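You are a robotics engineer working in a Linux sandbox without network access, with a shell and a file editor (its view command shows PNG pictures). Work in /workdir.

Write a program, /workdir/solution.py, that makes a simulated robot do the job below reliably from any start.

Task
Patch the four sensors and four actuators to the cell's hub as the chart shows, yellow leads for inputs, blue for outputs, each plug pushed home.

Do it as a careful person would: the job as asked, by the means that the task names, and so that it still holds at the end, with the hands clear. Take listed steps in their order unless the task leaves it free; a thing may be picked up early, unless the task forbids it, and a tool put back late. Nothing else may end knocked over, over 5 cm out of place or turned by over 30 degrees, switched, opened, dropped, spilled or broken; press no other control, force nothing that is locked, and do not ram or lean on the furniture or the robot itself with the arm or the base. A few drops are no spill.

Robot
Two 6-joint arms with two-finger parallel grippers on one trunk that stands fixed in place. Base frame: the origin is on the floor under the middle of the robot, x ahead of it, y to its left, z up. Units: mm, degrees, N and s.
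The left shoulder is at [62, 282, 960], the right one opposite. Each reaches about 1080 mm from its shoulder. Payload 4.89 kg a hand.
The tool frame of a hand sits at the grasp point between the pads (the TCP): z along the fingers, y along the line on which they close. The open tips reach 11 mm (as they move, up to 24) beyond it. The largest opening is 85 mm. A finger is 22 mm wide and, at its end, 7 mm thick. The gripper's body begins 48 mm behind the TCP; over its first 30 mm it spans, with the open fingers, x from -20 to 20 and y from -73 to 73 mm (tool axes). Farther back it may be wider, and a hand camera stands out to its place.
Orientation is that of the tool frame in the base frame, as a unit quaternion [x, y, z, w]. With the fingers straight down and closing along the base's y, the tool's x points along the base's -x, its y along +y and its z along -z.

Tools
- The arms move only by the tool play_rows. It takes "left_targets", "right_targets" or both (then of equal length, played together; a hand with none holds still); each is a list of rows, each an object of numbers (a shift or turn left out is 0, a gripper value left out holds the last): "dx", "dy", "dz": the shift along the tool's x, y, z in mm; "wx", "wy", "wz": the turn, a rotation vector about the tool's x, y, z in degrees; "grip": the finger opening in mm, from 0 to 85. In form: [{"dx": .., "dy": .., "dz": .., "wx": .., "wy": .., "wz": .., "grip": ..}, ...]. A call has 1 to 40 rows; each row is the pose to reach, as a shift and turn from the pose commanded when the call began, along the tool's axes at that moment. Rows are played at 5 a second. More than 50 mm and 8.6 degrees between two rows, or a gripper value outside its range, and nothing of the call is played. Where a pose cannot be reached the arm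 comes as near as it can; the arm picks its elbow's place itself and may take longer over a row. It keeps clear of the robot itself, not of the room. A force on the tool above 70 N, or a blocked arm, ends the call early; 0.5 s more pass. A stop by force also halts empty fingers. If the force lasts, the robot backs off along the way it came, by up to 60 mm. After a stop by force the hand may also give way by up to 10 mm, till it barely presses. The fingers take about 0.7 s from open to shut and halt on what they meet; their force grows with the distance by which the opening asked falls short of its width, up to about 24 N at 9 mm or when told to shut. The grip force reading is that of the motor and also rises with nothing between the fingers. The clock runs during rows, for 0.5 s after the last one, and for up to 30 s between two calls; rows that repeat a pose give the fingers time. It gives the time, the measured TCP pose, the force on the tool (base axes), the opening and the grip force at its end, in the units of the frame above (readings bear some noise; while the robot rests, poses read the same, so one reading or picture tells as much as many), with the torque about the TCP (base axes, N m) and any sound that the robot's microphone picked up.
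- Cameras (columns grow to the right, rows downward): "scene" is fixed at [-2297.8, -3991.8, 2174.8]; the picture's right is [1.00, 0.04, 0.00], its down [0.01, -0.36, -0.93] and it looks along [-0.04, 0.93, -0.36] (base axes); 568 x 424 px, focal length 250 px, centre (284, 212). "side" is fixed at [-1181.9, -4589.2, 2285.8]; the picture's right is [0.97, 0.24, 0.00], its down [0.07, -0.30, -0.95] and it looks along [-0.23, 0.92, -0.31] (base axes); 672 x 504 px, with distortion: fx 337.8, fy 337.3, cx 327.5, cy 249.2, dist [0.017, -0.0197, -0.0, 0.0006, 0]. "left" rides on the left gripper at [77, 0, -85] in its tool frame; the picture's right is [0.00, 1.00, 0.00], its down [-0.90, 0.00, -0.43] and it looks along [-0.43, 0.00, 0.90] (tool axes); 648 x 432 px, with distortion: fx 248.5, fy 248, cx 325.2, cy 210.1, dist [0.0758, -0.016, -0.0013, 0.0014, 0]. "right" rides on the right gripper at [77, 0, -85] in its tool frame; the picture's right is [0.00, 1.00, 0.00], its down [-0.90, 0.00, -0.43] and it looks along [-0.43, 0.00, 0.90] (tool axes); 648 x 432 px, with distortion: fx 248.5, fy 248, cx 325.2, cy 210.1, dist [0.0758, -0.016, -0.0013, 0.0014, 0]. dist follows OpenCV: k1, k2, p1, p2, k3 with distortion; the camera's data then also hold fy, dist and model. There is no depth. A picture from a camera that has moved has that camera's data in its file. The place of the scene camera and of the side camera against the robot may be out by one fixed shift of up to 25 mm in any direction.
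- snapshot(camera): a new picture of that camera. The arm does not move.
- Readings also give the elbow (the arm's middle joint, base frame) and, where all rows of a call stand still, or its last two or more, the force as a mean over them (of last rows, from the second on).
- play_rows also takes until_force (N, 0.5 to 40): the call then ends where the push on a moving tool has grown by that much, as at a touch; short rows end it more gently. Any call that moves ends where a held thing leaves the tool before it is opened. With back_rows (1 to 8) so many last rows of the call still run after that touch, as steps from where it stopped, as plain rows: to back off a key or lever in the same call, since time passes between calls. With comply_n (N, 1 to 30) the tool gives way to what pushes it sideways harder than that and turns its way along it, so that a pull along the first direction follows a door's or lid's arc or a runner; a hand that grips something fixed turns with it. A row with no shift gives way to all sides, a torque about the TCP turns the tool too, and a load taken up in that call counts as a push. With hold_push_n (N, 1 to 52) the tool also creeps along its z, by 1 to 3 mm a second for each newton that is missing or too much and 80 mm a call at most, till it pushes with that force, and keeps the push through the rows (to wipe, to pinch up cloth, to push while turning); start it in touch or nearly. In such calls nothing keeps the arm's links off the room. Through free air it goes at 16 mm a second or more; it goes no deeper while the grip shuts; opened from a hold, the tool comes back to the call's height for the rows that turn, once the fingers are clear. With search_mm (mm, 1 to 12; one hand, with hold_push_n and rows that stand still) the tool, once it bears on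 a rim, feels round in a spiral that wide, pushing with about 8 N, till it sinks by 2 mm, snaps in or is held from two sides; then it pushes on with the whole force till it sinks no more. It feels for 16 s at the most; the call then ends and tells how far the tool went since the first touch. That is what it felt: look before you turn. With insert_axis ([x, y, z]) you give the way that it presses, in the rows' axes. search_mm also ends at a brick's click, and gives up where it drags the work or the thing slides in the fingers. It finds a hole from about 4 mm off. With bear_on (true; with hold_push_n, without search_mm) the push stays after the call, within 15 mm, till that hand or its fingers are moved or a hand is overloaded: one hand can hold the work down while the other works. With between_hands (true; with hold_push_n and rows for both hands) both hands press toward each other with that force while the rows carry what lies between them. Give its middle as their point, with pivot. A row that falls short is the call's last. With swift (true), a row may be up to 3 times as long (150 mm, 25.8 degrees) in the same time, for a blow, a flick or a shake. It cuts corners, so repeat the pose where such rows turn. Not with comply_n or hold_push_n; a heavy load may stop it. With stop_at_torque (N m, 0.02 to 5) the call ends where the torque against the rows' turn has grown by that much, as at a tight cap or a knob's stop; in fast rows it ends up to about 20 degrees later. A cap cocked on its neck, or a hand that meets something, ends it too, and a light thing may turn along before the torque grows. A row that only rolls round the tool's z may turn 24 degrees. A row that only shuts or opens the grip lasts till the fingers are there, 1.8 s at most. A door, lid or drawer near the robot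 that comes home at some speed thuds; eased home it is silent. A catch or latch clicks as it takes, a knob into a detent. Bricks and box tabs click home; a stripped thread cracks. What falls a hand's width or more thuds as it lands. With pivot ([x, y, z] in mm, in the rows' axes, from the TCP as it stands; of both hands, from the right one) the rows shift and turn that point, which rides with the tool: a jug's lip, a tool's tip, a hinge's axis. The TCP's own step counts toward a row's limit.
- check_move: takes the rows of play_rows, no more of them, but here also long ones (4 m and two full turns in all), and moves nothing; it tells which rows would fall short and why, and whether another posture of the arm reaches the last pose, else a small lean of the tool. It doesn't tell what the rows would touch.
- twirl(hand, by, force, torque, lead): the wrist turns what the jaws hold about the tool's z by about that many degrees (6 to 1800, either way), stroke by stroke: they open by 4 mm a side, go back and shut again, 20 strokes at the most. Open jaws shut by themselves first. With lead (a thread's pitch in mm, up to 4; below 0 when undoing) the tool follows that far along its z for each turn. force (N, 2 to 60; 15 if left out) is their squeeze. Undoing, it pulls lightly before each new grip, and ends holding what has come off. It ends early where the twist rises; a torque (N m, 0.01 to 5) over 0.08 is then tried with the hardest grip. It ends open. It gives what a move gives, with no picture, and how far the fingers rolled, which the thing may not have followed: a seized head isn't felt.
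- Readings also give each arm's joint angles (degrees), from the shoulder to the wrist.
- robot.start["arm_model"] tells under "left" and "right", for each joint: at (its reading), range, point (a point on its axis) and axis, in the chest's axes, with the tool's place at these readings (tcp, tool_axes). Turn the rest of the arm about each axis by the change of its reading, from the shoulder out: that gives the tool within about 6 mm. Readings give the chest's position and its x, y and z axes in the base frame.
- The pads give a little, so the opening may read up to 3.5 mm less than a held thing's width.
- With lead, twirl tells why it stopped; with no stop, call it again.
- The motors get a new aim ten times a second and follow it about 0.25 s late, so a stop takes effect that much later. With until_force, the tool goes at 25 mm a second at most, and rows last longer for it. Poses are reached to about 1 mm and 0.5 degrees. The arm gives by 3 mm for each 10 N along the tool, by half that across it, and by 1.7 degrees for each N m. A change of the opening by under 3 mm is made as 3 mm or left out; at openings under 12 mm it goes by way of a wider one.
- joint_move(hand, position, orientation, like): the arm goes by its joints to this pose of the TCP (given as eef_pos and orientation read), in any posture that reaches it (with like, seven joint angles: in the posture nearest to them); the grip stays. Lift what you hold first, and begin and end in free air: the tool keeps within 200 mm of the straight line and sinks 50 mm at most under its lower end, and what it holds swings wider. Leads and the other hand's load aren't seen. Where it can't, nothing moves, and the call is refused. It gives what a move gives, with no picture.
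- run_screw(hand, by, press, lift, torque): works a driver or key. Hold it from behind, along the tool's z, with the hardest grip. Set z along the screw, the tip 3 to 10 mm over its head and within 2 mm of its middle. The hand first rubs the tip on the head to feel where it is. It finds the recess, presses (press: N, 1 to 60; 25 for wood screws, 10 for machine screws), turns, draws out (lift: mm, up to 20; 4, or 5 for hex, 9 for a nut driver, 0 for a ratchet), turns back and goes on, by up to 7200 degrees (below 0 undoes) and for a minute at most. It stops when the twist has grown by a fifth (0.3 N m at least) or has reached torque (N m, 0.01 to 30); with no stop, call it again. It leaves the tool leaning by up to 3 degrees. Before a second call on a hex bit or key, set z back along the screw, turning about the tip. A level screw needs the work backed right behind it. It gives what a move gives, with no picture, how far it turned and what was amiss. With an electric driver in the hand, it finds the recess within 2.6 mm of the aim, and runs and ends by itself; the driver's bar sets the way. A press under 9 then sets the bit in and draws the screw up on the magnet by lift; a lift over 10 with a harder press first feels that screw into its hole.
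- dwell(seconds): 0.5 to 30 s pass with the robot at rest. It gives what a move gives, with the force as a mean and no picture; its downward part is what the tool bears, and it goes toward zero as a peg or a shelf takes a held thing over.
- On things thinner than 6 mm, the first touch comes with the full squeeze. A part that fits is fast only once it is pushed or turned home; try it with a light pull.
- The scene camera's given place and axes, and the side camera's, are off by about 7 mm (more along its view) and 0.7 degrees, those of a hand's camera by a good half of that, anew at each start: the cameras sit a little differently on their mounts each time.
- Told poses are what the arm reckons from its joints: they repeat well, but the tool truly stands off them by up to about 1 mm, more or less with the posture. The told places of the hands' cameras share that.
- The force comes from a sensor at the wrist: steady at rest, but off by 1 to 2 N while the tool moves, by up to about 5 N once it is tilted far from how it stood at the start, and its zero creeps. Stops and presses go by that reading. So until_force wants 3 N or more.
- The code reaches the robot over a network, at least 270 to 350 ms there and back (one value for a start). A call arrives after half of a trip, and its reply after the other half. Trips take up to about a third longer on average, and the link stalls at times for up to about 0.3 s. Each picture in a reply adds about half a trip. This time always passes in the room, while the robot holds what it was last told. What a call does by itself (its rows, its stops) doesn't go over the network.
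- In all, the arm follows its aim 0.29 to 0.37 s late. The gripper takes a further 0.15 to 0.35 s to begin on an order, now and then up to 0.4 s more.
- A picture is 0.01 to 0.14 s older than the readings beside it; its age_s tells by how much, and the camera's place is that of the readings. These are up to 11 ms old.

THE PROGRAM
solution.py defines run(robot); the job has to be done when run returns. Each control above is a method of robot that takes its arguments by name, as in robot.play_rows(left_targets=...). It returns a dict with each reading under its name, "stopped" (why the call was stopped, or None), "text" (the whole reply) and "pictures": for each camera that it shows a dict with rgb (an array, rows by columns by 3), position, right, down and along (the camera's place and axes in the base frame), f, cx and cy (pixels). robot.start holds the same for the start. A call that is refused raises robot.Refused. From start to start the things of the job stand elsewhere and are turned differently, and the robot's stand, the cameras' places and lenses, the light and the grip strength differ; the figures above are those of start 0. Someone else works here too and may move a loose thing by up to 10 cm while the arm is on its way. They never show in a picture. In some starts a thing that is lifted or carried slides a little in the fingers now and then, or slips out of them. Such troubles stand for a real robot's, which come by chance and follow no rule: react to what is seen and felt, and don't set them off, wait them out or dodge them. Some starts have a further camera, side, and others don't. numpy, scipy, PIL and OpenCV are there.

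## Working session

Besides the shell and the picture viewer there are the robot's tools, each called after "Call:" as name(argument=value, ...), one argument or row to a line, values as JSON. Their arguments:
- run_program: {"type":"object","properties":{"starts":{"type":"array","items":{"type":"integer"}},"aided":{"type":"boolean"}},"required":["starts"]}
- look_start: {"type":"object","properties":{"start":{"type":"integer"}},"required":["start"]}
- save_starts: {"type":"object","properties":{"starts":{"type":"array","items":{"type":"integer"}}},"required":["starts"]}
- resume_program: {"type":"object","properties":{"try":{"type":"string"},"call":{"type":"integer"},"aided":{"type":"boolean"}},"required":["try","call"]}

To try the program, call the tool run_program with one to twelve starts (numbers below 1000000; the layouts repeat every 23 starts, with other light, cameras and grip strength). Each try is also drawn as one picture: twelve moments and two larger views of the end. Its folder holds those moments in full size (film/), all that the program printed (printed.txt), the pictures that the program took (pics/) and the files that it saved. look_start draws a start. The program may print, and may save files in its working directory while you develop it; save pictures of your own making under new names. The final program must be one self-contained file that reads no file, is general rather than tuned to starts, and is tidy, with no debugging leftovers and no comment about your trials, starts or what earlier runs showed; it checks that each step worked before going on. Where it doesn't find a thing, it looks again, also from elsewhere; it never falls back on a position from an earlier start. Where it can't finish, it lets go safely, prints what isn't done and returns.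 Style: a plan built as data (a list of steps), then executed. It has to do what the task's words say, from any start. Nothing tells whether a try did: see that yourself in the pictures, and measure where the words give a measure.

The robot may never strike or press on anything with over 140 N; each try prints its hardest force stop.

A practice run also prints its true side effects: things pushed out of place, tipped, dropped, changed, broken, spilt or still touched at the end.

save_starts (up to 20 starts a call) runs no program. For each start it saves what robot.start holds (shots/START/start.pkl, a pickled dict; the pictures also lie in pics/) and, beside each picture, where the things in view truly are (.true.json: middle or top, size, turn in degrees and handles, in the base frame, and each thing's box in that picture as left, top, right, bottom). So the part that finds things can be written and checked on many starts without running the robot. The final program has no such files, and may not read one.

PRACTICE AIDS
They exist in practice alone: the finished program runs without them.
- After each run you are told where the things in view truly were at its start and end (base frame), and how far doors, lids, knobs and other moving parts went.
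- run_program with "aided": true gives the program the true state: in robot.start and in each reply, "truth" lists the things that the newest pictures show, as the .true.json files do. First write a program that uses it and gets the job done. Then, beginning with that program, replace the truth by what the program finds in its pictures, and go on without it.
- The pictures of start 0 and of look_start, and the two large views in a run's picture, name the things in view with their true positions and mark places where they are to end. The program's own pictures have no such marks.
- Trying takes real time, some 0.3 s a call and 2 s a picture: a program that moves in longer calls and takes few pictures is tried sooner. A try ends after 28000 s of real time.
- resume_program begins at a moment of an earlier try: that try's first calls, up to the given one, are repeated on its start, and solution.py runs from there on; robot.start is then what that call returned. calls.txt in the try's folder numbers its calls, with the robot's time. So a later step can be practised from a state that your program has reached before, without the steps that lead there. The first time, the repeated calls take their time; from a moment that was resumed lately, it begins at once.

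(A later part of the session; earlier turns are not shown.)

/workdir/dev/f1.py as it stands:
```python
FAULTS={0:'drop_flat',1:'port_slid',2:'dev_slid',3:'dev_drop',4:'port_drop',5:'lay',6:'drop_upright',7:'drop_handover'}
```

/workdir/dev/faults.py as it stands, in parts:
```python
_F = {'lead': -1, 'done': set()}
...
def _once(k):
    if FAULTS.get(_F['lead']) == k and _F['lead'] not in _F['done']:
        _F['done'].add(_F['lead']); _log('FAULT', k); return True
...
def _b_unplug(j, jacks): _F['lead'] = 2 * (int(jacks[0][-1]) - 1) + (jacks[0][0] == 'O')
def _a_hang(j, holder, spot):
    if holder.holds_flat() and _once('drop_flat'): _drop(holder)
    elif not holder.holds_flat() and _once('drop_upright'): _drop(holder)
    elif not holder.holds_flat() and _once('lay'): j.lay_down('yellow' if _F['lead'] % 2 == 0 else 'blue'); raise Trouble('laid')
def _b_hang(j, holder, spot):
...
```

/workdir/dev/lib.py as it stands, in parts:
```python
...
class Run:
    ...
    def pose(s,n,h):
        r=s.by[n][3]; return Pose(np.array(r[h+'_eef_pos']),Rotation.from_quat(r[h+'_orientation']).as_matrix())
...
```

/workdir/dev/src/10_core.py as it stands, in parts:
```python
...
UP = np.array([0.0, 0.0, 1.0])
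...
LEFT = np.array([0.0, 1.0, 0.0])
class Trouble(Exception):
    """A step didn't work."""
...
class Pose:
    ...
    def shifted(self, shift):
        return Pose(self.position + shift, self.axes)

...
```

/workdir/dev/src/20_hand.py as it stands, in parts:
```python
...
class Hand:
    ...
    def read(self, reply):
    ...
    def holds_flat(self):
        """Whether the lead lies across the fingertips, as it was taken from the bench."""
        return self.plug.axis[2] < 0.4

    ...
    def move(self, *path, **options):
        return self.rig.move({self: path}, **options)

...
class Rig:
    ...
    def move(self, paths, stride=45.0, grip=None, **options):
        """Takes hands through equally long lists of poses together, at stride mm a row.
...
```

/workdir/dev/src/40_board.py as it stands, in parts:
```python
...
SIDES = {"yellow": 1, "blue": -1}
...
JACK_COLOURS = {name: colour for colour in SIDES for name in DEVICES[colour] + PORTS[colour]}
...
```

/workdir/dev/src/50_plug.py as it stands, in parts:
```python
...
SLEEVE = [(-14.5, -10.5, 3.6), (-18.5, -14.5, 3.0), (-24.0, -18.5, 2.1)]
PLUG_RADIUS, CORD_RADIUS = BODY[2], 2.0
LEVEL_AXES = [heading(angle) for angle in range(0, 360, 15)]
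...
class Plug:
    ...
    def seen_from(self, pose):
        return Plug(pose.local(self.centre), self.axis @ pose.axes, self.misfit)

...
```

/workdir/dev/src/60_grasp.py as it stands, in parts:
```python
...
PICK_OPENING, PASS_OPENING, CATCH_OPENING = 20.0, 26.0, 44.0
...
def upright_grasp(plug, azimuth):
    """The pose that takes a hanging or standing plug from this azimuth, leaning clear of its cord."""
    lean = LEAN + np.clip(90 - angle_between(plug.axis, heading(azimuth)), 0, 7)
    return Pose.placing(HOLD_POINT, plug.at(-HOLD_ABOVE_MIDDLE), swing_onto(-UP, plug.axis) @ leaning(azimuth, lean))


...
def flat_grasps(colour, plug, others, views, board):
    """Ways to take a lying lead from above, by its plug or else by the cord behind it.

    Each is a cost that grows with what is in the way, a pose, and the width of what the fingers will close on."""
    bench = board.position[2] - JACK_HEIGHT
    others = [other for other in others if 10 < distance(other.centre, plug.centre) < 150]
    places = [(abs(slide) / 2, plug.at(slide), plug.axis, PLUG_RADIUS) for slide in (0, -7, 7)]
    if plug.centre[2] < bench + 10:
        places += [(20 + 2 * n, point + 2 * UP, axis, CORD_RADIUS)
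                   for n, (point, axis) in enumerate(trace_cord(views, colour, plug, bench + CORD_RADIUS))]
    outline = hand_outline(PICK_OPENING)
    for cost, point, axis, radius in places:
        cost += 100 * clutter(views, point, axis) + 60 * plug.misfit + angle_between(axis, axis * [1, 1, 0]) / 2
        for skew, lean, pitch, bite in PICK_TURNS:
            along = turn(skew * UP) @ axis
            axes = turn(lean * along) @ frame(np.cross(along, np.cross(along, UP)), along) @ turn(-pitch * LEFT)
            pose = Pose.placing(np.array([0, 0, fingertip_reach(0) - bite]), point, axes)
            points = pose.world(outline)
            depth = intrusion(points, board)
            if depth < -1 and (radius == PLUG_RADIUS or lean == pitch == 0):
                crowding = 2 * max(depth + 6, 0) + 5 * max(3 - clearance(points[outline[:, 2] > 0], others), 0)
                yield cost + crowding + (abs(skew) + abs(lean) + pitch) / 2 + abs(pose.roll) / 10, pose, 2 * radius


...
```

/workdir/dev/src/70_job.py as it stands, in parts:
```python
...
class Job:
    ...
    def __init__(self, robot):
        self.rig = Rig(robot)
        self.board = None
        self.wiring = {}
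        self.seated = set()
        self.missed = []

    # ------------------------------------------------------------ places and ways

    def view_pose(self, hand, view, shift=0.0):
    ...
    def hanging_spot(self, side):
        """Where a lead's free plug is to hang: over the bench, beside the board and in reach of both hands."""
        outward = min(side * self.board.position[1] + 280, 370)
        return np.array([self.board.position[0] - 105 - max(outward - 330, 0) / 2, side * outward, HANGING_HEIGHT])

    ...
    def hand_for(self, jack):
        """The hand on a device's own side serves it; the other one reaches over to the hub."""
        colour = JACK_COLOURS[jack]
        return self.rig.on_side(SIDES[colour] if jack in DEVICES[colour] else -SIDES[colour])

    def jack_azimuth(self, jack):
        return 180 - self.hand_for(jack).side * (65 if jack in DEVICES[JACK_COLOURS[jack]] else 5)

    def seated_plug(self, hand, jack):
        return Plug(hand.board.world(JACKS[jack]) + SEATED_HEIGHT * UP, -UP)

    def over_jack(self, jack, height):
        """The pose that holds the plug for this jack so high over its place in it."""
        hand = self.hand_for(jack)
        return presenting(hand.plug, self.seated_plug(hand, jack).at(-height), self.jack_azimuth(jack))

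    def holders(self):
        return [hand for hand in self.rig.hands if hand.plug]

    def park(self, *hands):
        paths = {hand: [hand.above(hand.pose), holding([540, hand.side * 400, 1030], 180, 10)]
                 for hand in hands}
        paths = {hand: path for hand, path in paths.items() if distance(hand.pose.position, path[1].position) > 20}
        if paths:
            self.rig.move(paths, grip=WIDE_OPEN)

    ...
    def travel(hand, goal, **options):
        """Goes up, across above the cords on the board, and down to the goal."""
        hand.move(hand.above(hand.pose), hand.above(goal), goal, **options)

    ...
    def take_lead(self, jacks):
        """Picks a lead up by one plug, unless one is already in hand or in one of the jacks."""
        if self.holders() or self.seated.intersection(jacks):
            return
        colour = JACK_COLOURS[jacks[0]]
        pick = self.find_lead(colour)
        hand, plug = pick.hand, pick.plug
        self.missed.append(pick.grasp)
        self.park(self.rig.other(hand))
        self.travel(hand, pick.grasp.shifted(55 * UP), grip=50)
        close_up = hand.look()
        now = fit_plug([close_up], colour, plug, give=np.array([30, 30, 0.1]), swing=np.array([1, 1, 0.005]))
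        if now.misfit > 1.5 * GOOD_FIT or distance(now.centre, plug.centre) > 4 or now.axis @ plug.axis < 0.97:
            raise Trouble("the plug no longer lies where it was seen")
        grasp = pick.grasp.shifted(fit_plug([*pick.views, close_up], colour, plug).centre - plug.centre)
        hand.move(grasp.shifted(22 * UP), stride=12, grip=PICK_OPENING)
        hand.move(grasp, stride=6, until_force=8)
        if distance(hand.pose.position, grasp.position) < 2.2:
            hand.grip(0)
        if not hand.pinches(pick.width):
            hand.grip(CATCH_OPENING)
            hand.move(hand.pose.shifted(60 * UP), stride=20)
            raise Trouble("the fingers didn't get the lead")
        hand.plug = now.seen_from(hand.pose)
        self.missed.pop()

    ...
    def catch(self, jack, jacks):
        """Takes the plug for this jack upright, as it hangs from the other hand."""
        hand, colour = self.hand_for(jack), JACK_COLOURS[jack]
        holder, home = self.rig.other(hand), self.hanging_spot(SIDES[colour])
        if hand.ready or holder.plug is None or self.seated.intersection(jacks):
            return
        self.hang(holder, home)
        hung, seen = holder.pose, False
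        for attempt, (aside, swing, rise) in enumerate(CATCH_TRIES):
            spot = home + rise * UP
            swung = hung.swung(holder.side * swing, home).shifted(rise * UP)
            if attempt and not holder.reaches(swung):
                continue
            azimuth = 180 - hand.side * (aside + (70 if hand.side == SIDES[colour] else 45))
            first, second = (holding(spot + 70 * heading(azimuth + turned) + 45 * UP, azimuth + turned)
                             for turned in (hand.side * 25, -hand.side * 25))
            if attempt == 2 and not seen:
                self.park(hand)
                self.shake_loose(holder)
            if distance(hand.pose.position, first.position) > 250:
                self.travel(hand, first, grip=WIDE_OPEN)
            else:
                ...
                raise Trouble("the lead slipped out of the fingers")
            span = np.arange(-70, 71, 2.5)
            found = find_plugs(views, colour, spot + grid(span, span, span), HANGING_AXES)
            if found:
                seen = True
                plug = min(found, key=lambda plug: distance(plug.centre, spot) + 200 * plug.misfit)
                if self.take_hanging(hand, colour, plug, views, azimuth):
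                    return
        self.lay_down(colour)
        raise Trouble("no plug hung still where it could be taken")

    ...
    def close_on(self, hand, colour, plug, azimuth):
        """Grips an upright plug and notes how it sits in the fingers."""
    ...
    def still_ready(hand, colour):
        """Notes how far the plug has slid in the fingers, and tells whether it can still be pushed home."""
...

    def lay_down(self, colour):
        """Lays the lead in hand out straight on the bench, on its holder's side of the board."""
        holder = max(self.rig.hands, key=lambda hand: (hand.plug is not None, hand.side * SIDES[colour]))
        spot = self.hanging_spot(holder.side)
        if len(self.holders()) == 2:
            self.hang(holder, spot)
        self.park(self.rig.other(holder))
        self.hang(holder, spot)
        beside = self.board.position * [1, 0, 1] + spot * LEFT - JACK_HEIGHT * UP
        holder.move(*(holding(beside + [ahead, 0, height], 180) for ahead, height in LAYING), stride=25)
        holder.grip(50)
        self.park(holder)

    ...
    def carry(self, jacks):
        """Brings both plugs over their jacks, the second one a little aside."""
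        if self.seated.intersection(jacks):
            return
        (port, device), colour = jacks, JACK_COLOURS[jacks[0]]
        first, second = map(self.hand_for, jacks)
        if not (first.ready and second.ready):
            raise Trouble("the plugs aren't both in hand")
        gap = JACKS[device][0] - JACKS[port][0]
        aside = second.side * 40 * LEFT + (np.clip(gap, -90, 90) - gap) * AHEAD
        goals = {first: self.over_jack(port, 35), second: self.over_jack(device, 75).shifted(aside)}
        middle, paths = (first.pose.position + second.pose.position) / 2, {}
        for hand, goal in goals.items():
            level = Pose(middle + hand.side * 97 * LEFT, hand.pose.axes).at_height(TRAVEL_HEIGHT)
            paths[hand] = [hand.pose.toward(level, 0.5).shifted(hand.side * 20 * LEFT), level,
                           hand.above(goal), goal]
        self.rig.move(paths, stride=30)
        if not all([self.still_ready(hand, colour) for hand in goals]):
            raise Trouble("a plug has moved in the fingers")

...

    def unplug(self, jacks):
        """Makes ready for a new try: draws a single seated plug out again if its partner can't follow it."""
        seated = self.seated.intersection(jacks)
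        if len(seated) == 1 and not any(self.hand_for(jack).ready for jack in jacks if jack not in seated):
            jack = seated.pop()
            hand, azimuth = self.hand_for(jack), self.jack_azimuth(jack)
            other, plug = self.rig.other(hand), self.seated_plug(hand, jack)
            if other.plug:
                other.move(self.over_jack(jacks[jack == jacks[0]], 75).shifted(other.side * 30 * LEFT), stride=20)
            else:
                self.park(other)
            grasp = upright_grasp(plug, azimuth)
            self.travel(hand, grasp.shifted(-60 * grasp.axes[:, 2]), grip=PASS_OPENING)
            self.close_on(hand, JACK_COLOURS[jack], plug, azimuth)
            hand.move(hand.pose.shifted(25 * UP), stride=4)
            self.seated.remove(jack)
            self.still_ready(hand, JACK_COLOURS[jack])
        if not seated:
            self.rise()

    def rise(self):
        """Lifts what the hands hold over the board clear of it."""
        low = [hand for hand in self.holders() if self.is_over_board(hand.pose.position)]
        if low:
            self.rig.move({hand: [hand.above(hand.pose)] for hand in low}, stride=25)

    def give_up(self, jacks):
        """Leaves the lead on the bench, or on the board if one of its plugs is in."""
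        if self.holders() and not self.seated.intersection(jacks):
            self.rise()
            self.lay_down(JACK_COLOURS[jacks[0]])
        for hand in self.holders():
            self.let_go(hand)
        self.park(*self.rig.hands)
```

```bash
cd /workdir/dev; python3 - <<'E'
p='src/70_job.py'; s=open(p).read()
s=s.replace('''        self.missed = []

''','''        self.missed = []
        self.hanging_side = 1

''',1)
s=s.replace('''        hand.plug = now.seen_from(hand.pose)
''','''        hand.plug, self.hanging_side = now.seen_from(hand.pose), hand.side
''')
s=s.replace("holder, home = self.rig.other(hand), self.hanging_spot(SIDES[colour])","holder, home = self.rig.other(hand), self.hanging_spot(self.hanging_side)")
s=s.replace("(70 if hand.side == SIDES[colour] else 45)","(70 if hand.side == self.hanging_side else 45)")
s=s.replace("        self.lay_down(colour)\n        raise","        self.lay_down()\n        raise")
s=s.replace("def lay_down(self, colour):","def lay_down(self):").replace("hand.side * SIDES[colour]))","hand.side * self.hanging_side))").replace("self.lay_down(JACK_COLOURS[jacks[0]])","self.lay_down()")
a=s.index("    def unplug("); b=s.index("    def rise(")
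s=s[:a]+'''    def unplug(self, jacks):
        """Makes ready for a new try: draws a single seated plug out again if its partner can't follow it."""
        for jack, empty in permutations(jacks):
            if jack in self.seated and empty not in self.seated and not self.hand_for(empty).ready:
                self.pull_out(jack, empty)
        if self.seated.isdisjoint(jacks):
            self.rise()

    def pull_out(self, jack, empty):
        """Takes the plug out of the jack, while its partner is kept near the empty one."""
        hand, other, colour = self.hand_for(jack), self.hand_for(empty), JACK_COLOURS[jack]
        plug, azimuth = self.seated_plug(hand, jack), self.jack_azimuth(jack)
        if other.plug:
            other.move(self.over_jack(empty, 75).shifted(other.side * 30 * LEFT), stride=20)
        else:
            self.park(other)
        grasp = upright_grasp(plug, azimuth)
        self.travel(hand, grasp.shifted(-60 * grasp.axes[:, 2]), grip=PASS_OPENING)
        self.close_on(hand, colour, plug, azimuth)
        hand.move(hand.pose.shifted(25 * UP), stride=4)
        self.seated.remove(jack)
        self.still_ready(hand, colour)

'''+s[b:]
s=s.replace("if self.holders() or self.seated.intersection(jacks):","if self.holders() or not self.seated.isdisjoint(jacks):")
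s=s.replace("holder.plug is None or self.seated.intersection(jacks)","holder.plug is None or not self.seated.isdisjoint(jacks)")
s=s.replace("        if self.seated.intersection(jacks):","        if not self.seated.isdisjoint(jacks):")
s=s.replace("if self.holders() and not self.seated.intersection(jacks):","if self.holders() and self.seated.isdisjoint(jacks):")
open(p,'w').write(s)
p='src/50_plug.py'; s=open(p).read()
s=s.replace("BODY[2], 2.0","BODY[2], 1.7")
open(p,'w').write(s)
p='src/60_grasp.py'; s=open(p).read()
s=s.replace("point + 2 * UP, axis, CORD_RADIUS","point + 2.7 * UP, axis, CORD_RADIUS")
open(p,'w').write(s)
p='faults.py'; s=open(p).read()
s=s.replace("j.lay_down('yellow' if _F['lead'] % 2 == 0 else 'blue'); raise Trouble('laid')","j.lay_down(); raise Trouble('laid')\n    elif not holder.holds_flat() and _once('lay_across'): j.lay_down(); raise Trouble('laid')")
s=s.replace("def _a_hang(j, holder, spot):\n","def _a_hang(j, holder, spot):\n    if _F['lead'] in _F['done']: return\n")
open(p,'w').write(s)
E
grep -n "intersection" src/*.py; echo "FAULTS={0:'lay_across',1:'drop_handover',2:'port_drop',3:'both_drop',4:'dev_drop_early',5:'port_drop',6:'port_slid',7:'drop_upright'}" > f1.py; ./mk.sh devlog.py faults.py f1.py
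```

```text
1510 ../solution.py
```

Call:
run_program(
  starts=[22,18,20,3],
)

```text
start 22: the program ran to its end; ended at 2608 s after 1315 calls; force stops 0; side effects: none; picture: runs/017_start22/film.png
truly, at the start (base frame, mm): yellow lead middle [785.0, 219.0, 743.0]; yellow plug middle [629.0, 207.0, 746.0], turned -85.0 degrees; yellow plug middle [941.0, 232.0, 746.0], turned -85.0 degrees; yellow lead middle [805.0, 271.0, 743.0]; yellow plug middle [648.0, 272.0, 746.0], turned -90.0 degrees; yellow plug middle [962.0, 273.0, 746.0], turned -90.0 degrees; yellow lead middle [835.0, 314.0, 743.0]; yellow plug middle [678.0, 308.0, 746.0], turned -88.0 degrees; yellow plug middle [991.0, 321.0, 746.0], turned -88.0 degrees; yellow lead middle [786.0, 366.0, 743.0]; yellow plug middle [630.0, 356.0, 746.0], turned -86.0 degrees; yellow plug middle [942.0, 377.0, 746.0], turned -86.0 degrees; blue lead middle [788.0, -197.0, 743.0]; blue plug middle [632.0, -188.0, 746.0], turned -94.0 degrees; blue plug middle [945.0, -208.0, 746.0], turned -94.0 degrees; blue lead middle [788.0, -248.0, 743.0]
truly, at the end (base frame, mm): yellow lead middle [915.0, 67.0, 805.0]; yellow plug middle [923.0, 115.0, 792.0], turned 116.0 degrees; yellow plug middle [853.0, 30.0, 792.0], turned -165.0 degrees; yellow lead middle [794.0, 65.0, 812.0]; yellow plug middle [750.0, 30.0, 791.0], turned 177.0 degrees; yellow plug middle [859.0, 114.0, 791.0], turned -5.0 degrees; yellow lead middle [804.0, 92.0, 828.0]; yellow plug middle [729.0, 114.0, 791.0], turned 172.0 degrees; yellow plug middle [802.0, 30.0, 791.0], turned 153.0 degrees; yellow lead middle [877.0, 74.0, 809.0]; yellow plug middle [793.0, 114.0, 791.0], turned 163.0 degrees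; yellow plug middle [906.0, 29.0, 791.0], turned 149.0 degrees; blue lead middle [923.0, -59.0, 807.0]; blue plug middle [859.0, -94.0, 791.0], turned 8.0 degrees; blue plug middle [906.0, -10.0, 791.0], turned 24.0 degrees; blue lead middle [826.0, -51.0, 787.0]
truly, parts that move: brown spares box lid flap turns from 90 (shut) to 0 (open) degrees: 0 at the start, 0 to 0 on the way, 0 at the end; brown spares box lid turns from 90 (shut) to 0 (open) degrees: 0 at the start, 0 to 0 on the way, 0 at the end; brown spares box left lid wing turns from 90 (shut) to 0 (open) degrees: 0 at the start, 0 to 0 on the way, 0 at the end; brown spares box right lid wing turns from 90 (shut) to 0 (open) degrees: 0 at the start, 0 to 0 on the way, 0 at the end; brown spares box right back ear turns from 90 (shut) to 0 (open) degrees: 0 at the start, 0 to 0 on the way, 0 at the end; brown spares box back wall turns from 90 (shut) to 0 (open) degrees: -0 at the start, -0 to -0 on the way, -0 at the end; brown spares box left back ear turns from 90 (shut) to 0 (open) degrees: 0 at the start, 0 to 0 on the way, 0 at the end
tion.py", line 1464, in take_steps
    if _S['tr'] > 20 or _S['t'] > 2600: raise RuntimeError('too long')
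                                        ^^^^^^^^^^^^^^^^^^^^^^^^^^^^^^
RuntimeError: too long

seated 14 t 2607.8 troubles 20

start 18: the program ran to its end; ended at 2600 s after 1152 calls; force stops 0; side effects: none; picture: runs/017_start18/film.png
truly, at the start (base frame, mm): yellow lead middle [789.0, 146.0, 744.0]; yellow plug middle [633.0, 147.0, 746.0], turned -91.0 degrees; yellow plug middle [946.0, 147.0, 747.0], turned -92.0 degrees; yellow lead middle [858.0, 145.0, 743.0]; yellow plug middle [705.0, 177.0, 746.0], turned -99.0 degrees; yellow plug middle [1011.0, 114.0, 746.0], turned -100.0 degrees; yellow lead middle [794.0, 214.0, 743.0]; yellow plug middle [637.0, 203.0, 746.0], turned -86.0 degrees; yellow plug middle [950.0, 227.0, 746.0], turned -86.0 degrees; yellow lead middle [912.0, 266.0, 743.0]; yellow plug middle [758.0, 293.0, 746.0], turned -100.0 degrees; yellow plug middle [1067.0, 241.0, 746.0], turned -100.0 degrees; blue lead middle [817.0, -303.0, 743.0]; blue plug middle [660.0, -308.0, 746.0], turned -89.0 degrees; blue plug middle [974.0, -300.0, 746.0], turned -89.0 degrees; blue lead middle [796.0, -359.0, 743.0]
truly, at the end (base frame, mm): yellow lead middle [882.0, -19.0, 817.0]; yellow plug middle [794.0, 14.0, 791.0], turned 171.0 degrees; yellow plug middle [906.0, -70.0, 791.0], turned 148.0 degrees; yellow lead middle [802.0, -5.0, 838.0]; yellow plug middle [729.0, 14.0, 791.0], turned 176.0 degrees; yellow plug middle [802.0, -70.0, 791.0], turned 154.0 degrees; yellow lead middle [943.0, -360.0, 745.0]; yellow plug middle [1032.0, -484.0, 747.0], turned 33.0 degrees; yellow plug middle [855.0, -332.0, 747.0], turned -3.0 degrees; yellow lead middle [907.0, -42.0, 816.0]; yellow plug middle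 [923.0, 14.0, 791.0], turned 135.0 degrees; yellow plug middle [854.0, -70.0, 791.0], turned -158.0 degrees; blue lead middle [844.0, -162.0, 814.0]; blue plug middle [802.0, -110.0, 791.0], turned -15.0 degrees; blue plug middle [923.0, -195.0, 791.0], turned -126.0 degrees; blue lead middle [821.0, -157.0, 782.0]
truly, parts that move: brown spares box lid flap turns from 90 (shut) to 0 (open) degrees: 0 at the start, 0 to 0 on the way, 0 at the end; brown spares box lid turns from 90 (shut) to 0 (open) degrees: 0 at the start, 0 to 0 on the way, 0 at the end; brown spares box right lid wing turns from 90 (shut) to 0 (open) degrees: 0 at the start, 0 to 0 on the way, 0 at the end; brown spares box left lid wing turns from 90 (shut) to 0 (open) degrees: 0 at the start, 0 to 0 on the way, 0 at the end; brown spares box right back ear turns from 90 (shut) to 0 (open) degrees: 0 at the start, 0 to 0 on the way, 0 at the end; brown spares box back wall turns from 90 (shut) to 0 (open) degrees: -0 at the start, -0 to -0 on the way, -0 at the end; brown spares box left back ear turns from 90 (shut) to 0 (open) degrees: 0 at the start, 0 to 0 on the way, 0 at the end; brown spares box right side turns from 90 (shut) to 0 (open) degrees: -0 at the start, -0 to -0 on the way, -0 at the end
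tion.py", line 1464, in take_steps
    if _S['tr'] > 20 or _S['t'] > 2600: raise RuntimeError('too long')
                                        ^^^^^^^^^^^^^^^^^^^^^^^^^^^^^^
RuntimeError: too long

seated 12 t 2600.3 troubles 16

start 20: the program ran to its end; ended at 2387 s after 1212 calls; force stops 0; side effects: none; picture: runs/017_start20/film.png
truly, at the start (base frame, mm): yellow lead middle [791.0, 276.0, 743.0]; yellow plug middle [634.0, 276.0, 746.0], turned -89.0 degrees; yellow plug middle [947.0, 279.0, 746.0], turned -89.0 degrees; yellow lead middle [853.0, 299.0, 743.0]; yellow plug middle [696.0, 311.0, 746.0], turned -94.0 degrees; yellow plug middle [1009.0, 288.0, 746.0], turned -94.0 degrees; yellow lead middle [895.0, 405.0, 743.0]; yellow plug middle [752.0, 346.0, 746.0], turned -65.0 degrees; yellow plug middle [1047.0, 414.0, 746.0], turned -104.0 degrees; yellow lead middle [830.0, 416.0, 744.0]; yellow plug middle [694.0, 409.0, 746.0], turned -55.0 degrees; yellow plug middle [928.0, 314.0, 746.0], turned -154.0 degrees; blue lead middle [892.0, -207.0, 743.0]; blue plug middle [737.0, -185.0, 746.0], turned -100.0 degrees; blue plug middle [1046.0, -234.0, 746.0], turned -104.0 degrees; blue lead middle [774.0, -255.0, 745.0]
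truly, at the end (base frame, mm): yellow lead middle [912.0, 112.0, 795.0]; yellow plug middle [924.0, 163.0, 792.0], turned 172.0 degrees; yellow plug middle [854.0, 80.0, 791.0], turned -176.0 degrees; yellow lead middle [801.0, 97.0, 858.0]; yellow plug middle [750.0, 80.0, 791.0], turned -150.0 degrees; yellow plug middle [859.0, 164.0, 791.0], turned -42.0 degrees; yellow lead middle [804.0, 142.0, 833.0]; yellow plug middle [729.0, 164.0, 791.0], turned 174.0 degrees; yellow plug middle [802.0, 80.0, 791.0], turned 155.0 degrees; yellow lead middle [884.0, 136.0, 820.0]; yellow plug middle [794.0, 164.0, 791.0], turned 154.0 degrees; yellow plug middle [906.0, 80.0, 791.0], turned 146.0 degrees; blue lead middle [886.0, 13.0, 828.0]; blue plug middle [923.0, -44.0, 791.0], turned -9.0 degrees; blue plug middle [802.0, 40.0, 791.0], turned -8.0 degrees; blue lead middle [923.0, -9.0, 816.0]
Not done: no plug is home in PROXIMITY, GRIPPER VALVE, OUT 4.
seated 13 t 2386.9 troubles 20

start 3: the program ran to its end; ended at 2470 s after 1277 calls; force stops 0; side effects: none; picture: runs/017_start3/film.png
truly, at the start (base frame, mm): yellow lead middle [811.0, 223.0, 743.0]; yellow plug middle [655.0, 231.0, 746.0], turned -92.0 degrees; yellow plug middle [968.0, 218.0, 746.0], turned -92.0 degrees; yellow lead middle [797.0, 262.0, 743.0]; yellow plug middle [641.0, 262.0, 746.0], turned -90.0 degrees; yellow plug middle [954.0, 263.0, 746.0], turned -90.0 degrees; yellow lead middle [882.0, 311.0, 743.0]; yellow plug middle [726.0, 297.0, 746.0], turned -84.0 degrees; yellow plug middle [1038.0, 328.0, 746.0], turned -84.0 degrees; yellow lead middle [817.0, 352.0, 743.0]; yellow plug middle [661.0, 370.0, 746.0], turned -96.0 degrees; yellow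 plug middle [973.0, 336.0, 746.0], turned -96.0 degrees; blue lead middle [789.0, -198.0, 743.0]; blue plug middle [633.0, -191.0, 746.0], turned -93.0 degrees; blue plug middle [946.0, -207.0, 746.0], turned -93.0 degrees; blue lead middle [816.0, -249.0, 743.0]
truly, at the end (base frame, mm): yellow lead middle [908.0, 62.0, 795.0]; yellow plug middle [924.0, 113.0, 791.0], turned 162.0 degrees; yellow plug middle [854.0, 30.0, 791.0], turned -147.0 degrees; yellow lead middle [826.0, 36.0, 831.0]; yellow plug middle [858.0, 114.0, 791.0], turned 113.0 degrees; yellow plug middle [750.0, 30.0, 791.0], turned 74.0 degrees; yellow lead middle [804.0, 91.0, 833.0]; yellow plug middle [729.0, 114.0, 791.0], turned 172.0 degrees; yellow plug middle [802.0, 30.0, 791.0], turned 153.0 degrees; yellow lead middle [884.0, 86.0, 817.0]; yellow plug middle [794.0, 114.0, 791.0], turned 168.0 degrees; yellow plug middle [906.0, 30.0, 791.0], turned 147.0 degrees; blue lead middle [926.0, -62.0, 819.0]; blue plug middle [859.0, -94.0, 791.0], turned 3.0 degrees; blue plug middle [906.0, -10.0, 791.0], turned 18.0 degrees; blue lead middle [854.0, -45.0, 804.0]
truly, parts that move: brown spares box lid flap turns from 90 (shut) to 0 (open) degrees: 0 at the start, 0 to 0 on the way, 0 at the end; brown spares box lid turns from 90 (shut) to 0 (open) degrees: 0 at the start, 0 to 0 on the way, 0 at the end; brown spares box left lid wing turns from 90 (shut) to 0 (open) degrees: 0 at the start, 0 to 0 on the way, 0 at the end; brown spares box right lid wing turns from 90 (shut) to 0 (open) degrees: 0 at the start, 0 to 0 on the way, 0 at the end; brown spares box right back ear turns from 90 (shut) to 0 (open) degrees: 0 at the start, 0 to 0 on the way, 0 at the end; brown spares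 box back wall turns from 90 (shut) to 0 (open) degrees: -0 at the start, -0 to -0 on the way, -0 at the end; brown spares box left back ear turns from 90 (shut) to 0 (open) degrees: 0 at the start, 0 to 0 on the way, 0 at the end
tion.py", line 1464, in take_steps
    if _S['tr'] > 20 or _S['t'] > 2600: raise RuntimeError('too long')
                                        ^^^^^^^^^^^^^^^^^^^^^^^^^^^^^^
RuntimeError: too long

seated 14 t 2469.6 troubles 21
```

```bash
cd /workdir/dev; cat > sum2.sh <<'E'
#!/bin/bash
for d in /workdir/runs/$1_start*; do echo "== $(basename $d)"; grep -E "TASK patch|FAULT [a-z_]+$|left the tool|out of reach|heard: (crack|pop)|shake|lay_down|Error|forearm|give_up" $d/dev.log | sed -E 's/== TASK patch (.*) False [^:]*: /FAIL /; s/== TASK patch //; s/; the commanded pose.*//; s/ +/ /g' | cut -c1-${2:-110} | awk '{k=$0; sub(/^\[[0-9 ]*\]/,"",k); if(k!=p)printf "%s%s\n", (c?" x"c+1"\n":""), $0; if(k==p)c++; else c=0; p=k}'; done
E
chmod +x sum2.sh; ./sum2.sh 017 100
```

```text
== 017_start18
[51 107] FAULT lay_across
[51 107] lay_down ()
[57 132] FAIL laid
[108 238] DOOR SWITCH to IN 1 True 
[129 284] FAULT drop_handover
[132 290] FAIL dropped
[176 377] BUZZER to OUT 1 True 
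[213 450] FAULT port_drop
[216 458] FAIL the plug didn't go home in IN 2
[258 558] FAIL the plug didn't go home in LIGHT BARRIER
[264 572] play_rows [] None heard: pop ('right', [843.7, -71.3, 833.5], [1.1, 0.3, -0.7], 12.8)
[320 694] LIGHT BARRIER to IN 2 True 
[357 770] FAULT both_drop
[363 784] FAIL the plug didn't go home in OUT 2
[415 900] BELT MOTOR to OUT 2 True 
[452 970] FAULT dev_drop_early
[462 1000] FAIL the plug didn't go home in PRESSURE
[468 1012] play_rows [] None heard: pop ('right', [790.5, -71.4, 834.8], [0.6, 0.1, -0.6], 12.8)
[509 1099] PRESSURE to IN 3 True 
[546 1174] FAULT port_drop
[549 1182] FAIL the plug didn't go home in OUT 3
[609 1362] FAIL the plug didn't go home in BEACON
[615 1376] play_rows [] None heard: pop ('left', [792.2, -109.2, 835.3], [-1.0, -1.0, 1.2], 12.8)
[634 1412] lay_down ()
[640 1438] FAIL no plug hung still where it could be taken
[676 1510] FAIL the fingers didn't get the lead
[724 1610] FAIL the plugs aren't both in hand
[767 1705] BEACON to OUT 3 True 
[841 1873] lay_down ()
[845 1892] FAIL no plug hung still where it could be taken
[917 2048] lay_down ()
[921 2066] FAIL no plug hung still where it could be taken
[994 2228] lay_down ()
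[998 2246] FAIL no plug hung still where it could be taken
[1071 2405] lay_down ()
[1075 2423] FAIL no plug hung still where it could be taken
[1148 2582] lay_down ()
[1152 2600] FAIL no plug hung still where it could be taken
 if _S['tr'] > 20 or _S['t'] > 2600: raise RuntimeError('too long')
RuntimeError: too long
== 017_start20
[51 112] FAULT lay_across
[51 112] lay_down ()
[57 136] FAIL laid
[108 246] DOOR SWITCH to IN 1 True 
[129 288] FAULT drop_handover
[132 295] FAIL dropped
[176 383] BUZZER to OUT 1 True 
[213 456] FAULT port_drop
[216 463] FAIL the plug didn't go home in IN 2
[258 558] LIGHT BARRIER to IN 2 True 
[295 631] FAULT both_drop
[301 645] FAIL the plug didn't go home in OUT 2
[357 768] BELT MOTOR to OUT 2 True 
[394 842] FAULT dev_drop_early
[404 866] FAIL the plug didn't go home in PRESSURE
[410 879] play_rows [] None heard: pop ('right', [792.6, 78.2, 834.0], [-0.1, 0.5, -1.4], 12.8)
[449 960] PRESSURE to IN 3 True 
[486 1036] FAULT port_drop
[489 1044] FAIL the plug didn't go home in OUT 3
[532 1153] BEACON to OUT 3 True 
[578 1247] FAIL the plugs aren't both in hand
[594 1277] FAULT port_slid
[594 1277] FAIL the plug didn't go home in IN 4
[625 1344] PROXIMITY to IN 4 True 
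[651 1392] FAIL the plug no longer lies where it was seen
[700 1475] FAIL no loose blue lead is in sight and in reach
 x7
[1053 2107] FAIL the plug no longer lies where it was seen
[1102 2191] FAIL no loose blue lead is in sight and in reach
 x3
[1202 2362] give_up ((OUT 4,GRIPPER VALVE))
[1203 2366] GRIPPER VALVE to OUT 4 True 
== 017_start22
[51 107] FAULT lay_across
[51 107] lay_down ()
[57 131] FAIL laid
[108 237] DOOR SWITCH to IN 1 True 
[129 282] FAULT drop_handover
[132 289] FAIL dropped
[176 375] BUZZER to OUT 1 True 
[213 448] FAULT port_drop
[216 455] FAIL the plug didn't go home in IN 2
[266 587] FAIL the plug didn't go home in LIGHT BARRIER
[272 601] play_rows [] None heard: pop ('right', [844.5, 28.7, 833.7], [1.9, -0.8, 1.7], 13.0)
[328 724] LIGHT BARRIER to IN 2 True 
[365 798] FAULT both_drop
[371 812] FAIL the plug didn't go home in OUT 2
[423 923] BELT MOTOR to OUT 2 True 
[460 994] FAULT dev_drop_early
[470 1017] FAIL the plug didn't go home in PRESSURE
[476 1030] play_rows [] None heard: pop ('right', [791.5, 28.3, 834.4], [1.5, -1.4, 2.0], 13.0)
[522 1124] PRESSURE to IN 3 True 
[559 1199] FAULT port_drop
[562 1206] FAIL the plug didn't go home in OUT 3
[604 1297] BEACON to OUT 3 True 
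[662 1418] FAULT port_slid
[662 1418] FAIL the plug didn't go home in IN 4
[704 1517] PROXIMITY to IN 4 True 
[753 1603] FAIL no loose blue lead is in sight and in reach
 x12
[1303 2577] give_up ((OUT 4,GRIPPER VALVE))
[1304 2582] GRIPPER VALVE to OUT 4 True 
 if _S['tr'] > 20 or _S['t'] > 2600: raise RuntimeError('too long')
RuntimeError: too long
== 017_start3
[51 107] FAULT lay_across
[51 107] lay_down ()
[57 131] FAIL laid
[108 240] DOOR SWITCH to IN 1 True 
[129 285] FAULT drop_handover
[132 292] FAIL dropped
[176 378] BUZZER to OUT 1 True 
[213 448] FAULT port_drop
[216 455] FAIL the plug didn't go home in IN 2
[264 561] LIGHT BARRIER to IN 2 True 
[301 633] FAULT both_drop
[307 647] FAIL the plug didn't go home in OUT 2
[364 770] BELT MOTOR to OUT 2 True 
[401 840] FAULT dev_drop_early
[411 863] FAIL the plug didn't go home in PRESSURE
[417 876] play_rows [] None heard: pop ('right', [792.2, 28.4, 834.9], [-2.4, -1.1, 0.1], 12.8)
[461 965] PRESSURE to IN 3 True 
[502 1052] FAULT port_drop
[505 1059] FAIL the plug didn't go home in OUT 3
[553 1164] BEACON to OUT 3 True 
[584 1225] FAIL the plug no longer lies where it was seen
[631 1328] FAIL the plugs aren't both in hand
[647 1357] FAULT port_slid
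[647 1357] FAIL the plug didn't go home in IN 4
[678 1424] PROXIMITY to IN 4 True 
[727 1506] FAIL no loose blue lead is in sight and in reach
 x12
 if _S['tr'] > 20 or _S['t'] > 2600: raise RuntimeError('too long')
RuntimeError: too long
```

```bash
cd /workdir/dev; ls; wc -l src/*.py; cat mk.sh; cat sum2.sh
```

```text
a1.py
a10.py
a11.py
a12.py
a13.py
a14.py
a2.py
a3.py
a4.py
a5.py
a6.py
a7.py
a8.py
a9.py
base.py
cal8_0.pkl
cal8_1.pkl
cal8_13.pkl
cal8_17.pkl
cal8_18.pkl
cal8_2.pkl
cal8_20.pkl
cal8_21.pkl
cal8_22.pkl
cal8_3.pkl
cal8_6.pkl
cal8_8.pkl
cam.py
devlog.py
e1.py
e2.py
e3.py
e4.py
e5.py
e6.py
f1.py
faults.py
force.py
kin.py
lib.py
mk.sh
q1.py
q10.py
q11.py
q2.py
q3.py
q4.py
q5.py
q6.py
q7.py
q8.py
q9.py
show.py
src
sum.sh
sum2.sh
sv.py
t1.py
  110 src/10_core.py
  195 src/20_hand.py
   77 src/30_view.py
   99 src/40_board.py
  104 src/45_chart.py
  197 src/50_plug.py
  113 src/60_grasp.py
  448 src/70_job.py
   56 src/80_plan.py
 1399 total
#!/bin/bash
cd /workdir/dev; cat src/[0-8]*.py "$@" > ../solution.py; python3 -m py_compile ../solution.py && wc -l ../solution.py
#!/bin/bash
for d in /workdir/runs/$1_start*; do echo "== $(basename $d)"; grep -E "TASK patch|FAULT [a-z_]+$|left the tool|out of reach|heard: (crack|pop)|shake|lay_down|Error|forearm|give_up" $d/dev.log | sed -E 's/== TASK patch (.*) False [^:]*: /FAIL /; s/== TASK patch //; s/; the commanded pose.*//; s/ +/ /g' | cut -c1-${2:-110} | awk '{k=$0; sub(/^\[[0-9 ]*\]/,"",k); if(k!=p)printf "%s%s\n", (c?" x"c+1"\n":""), $0; if(k==p)c++; else c=0; p=k}'; done
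```

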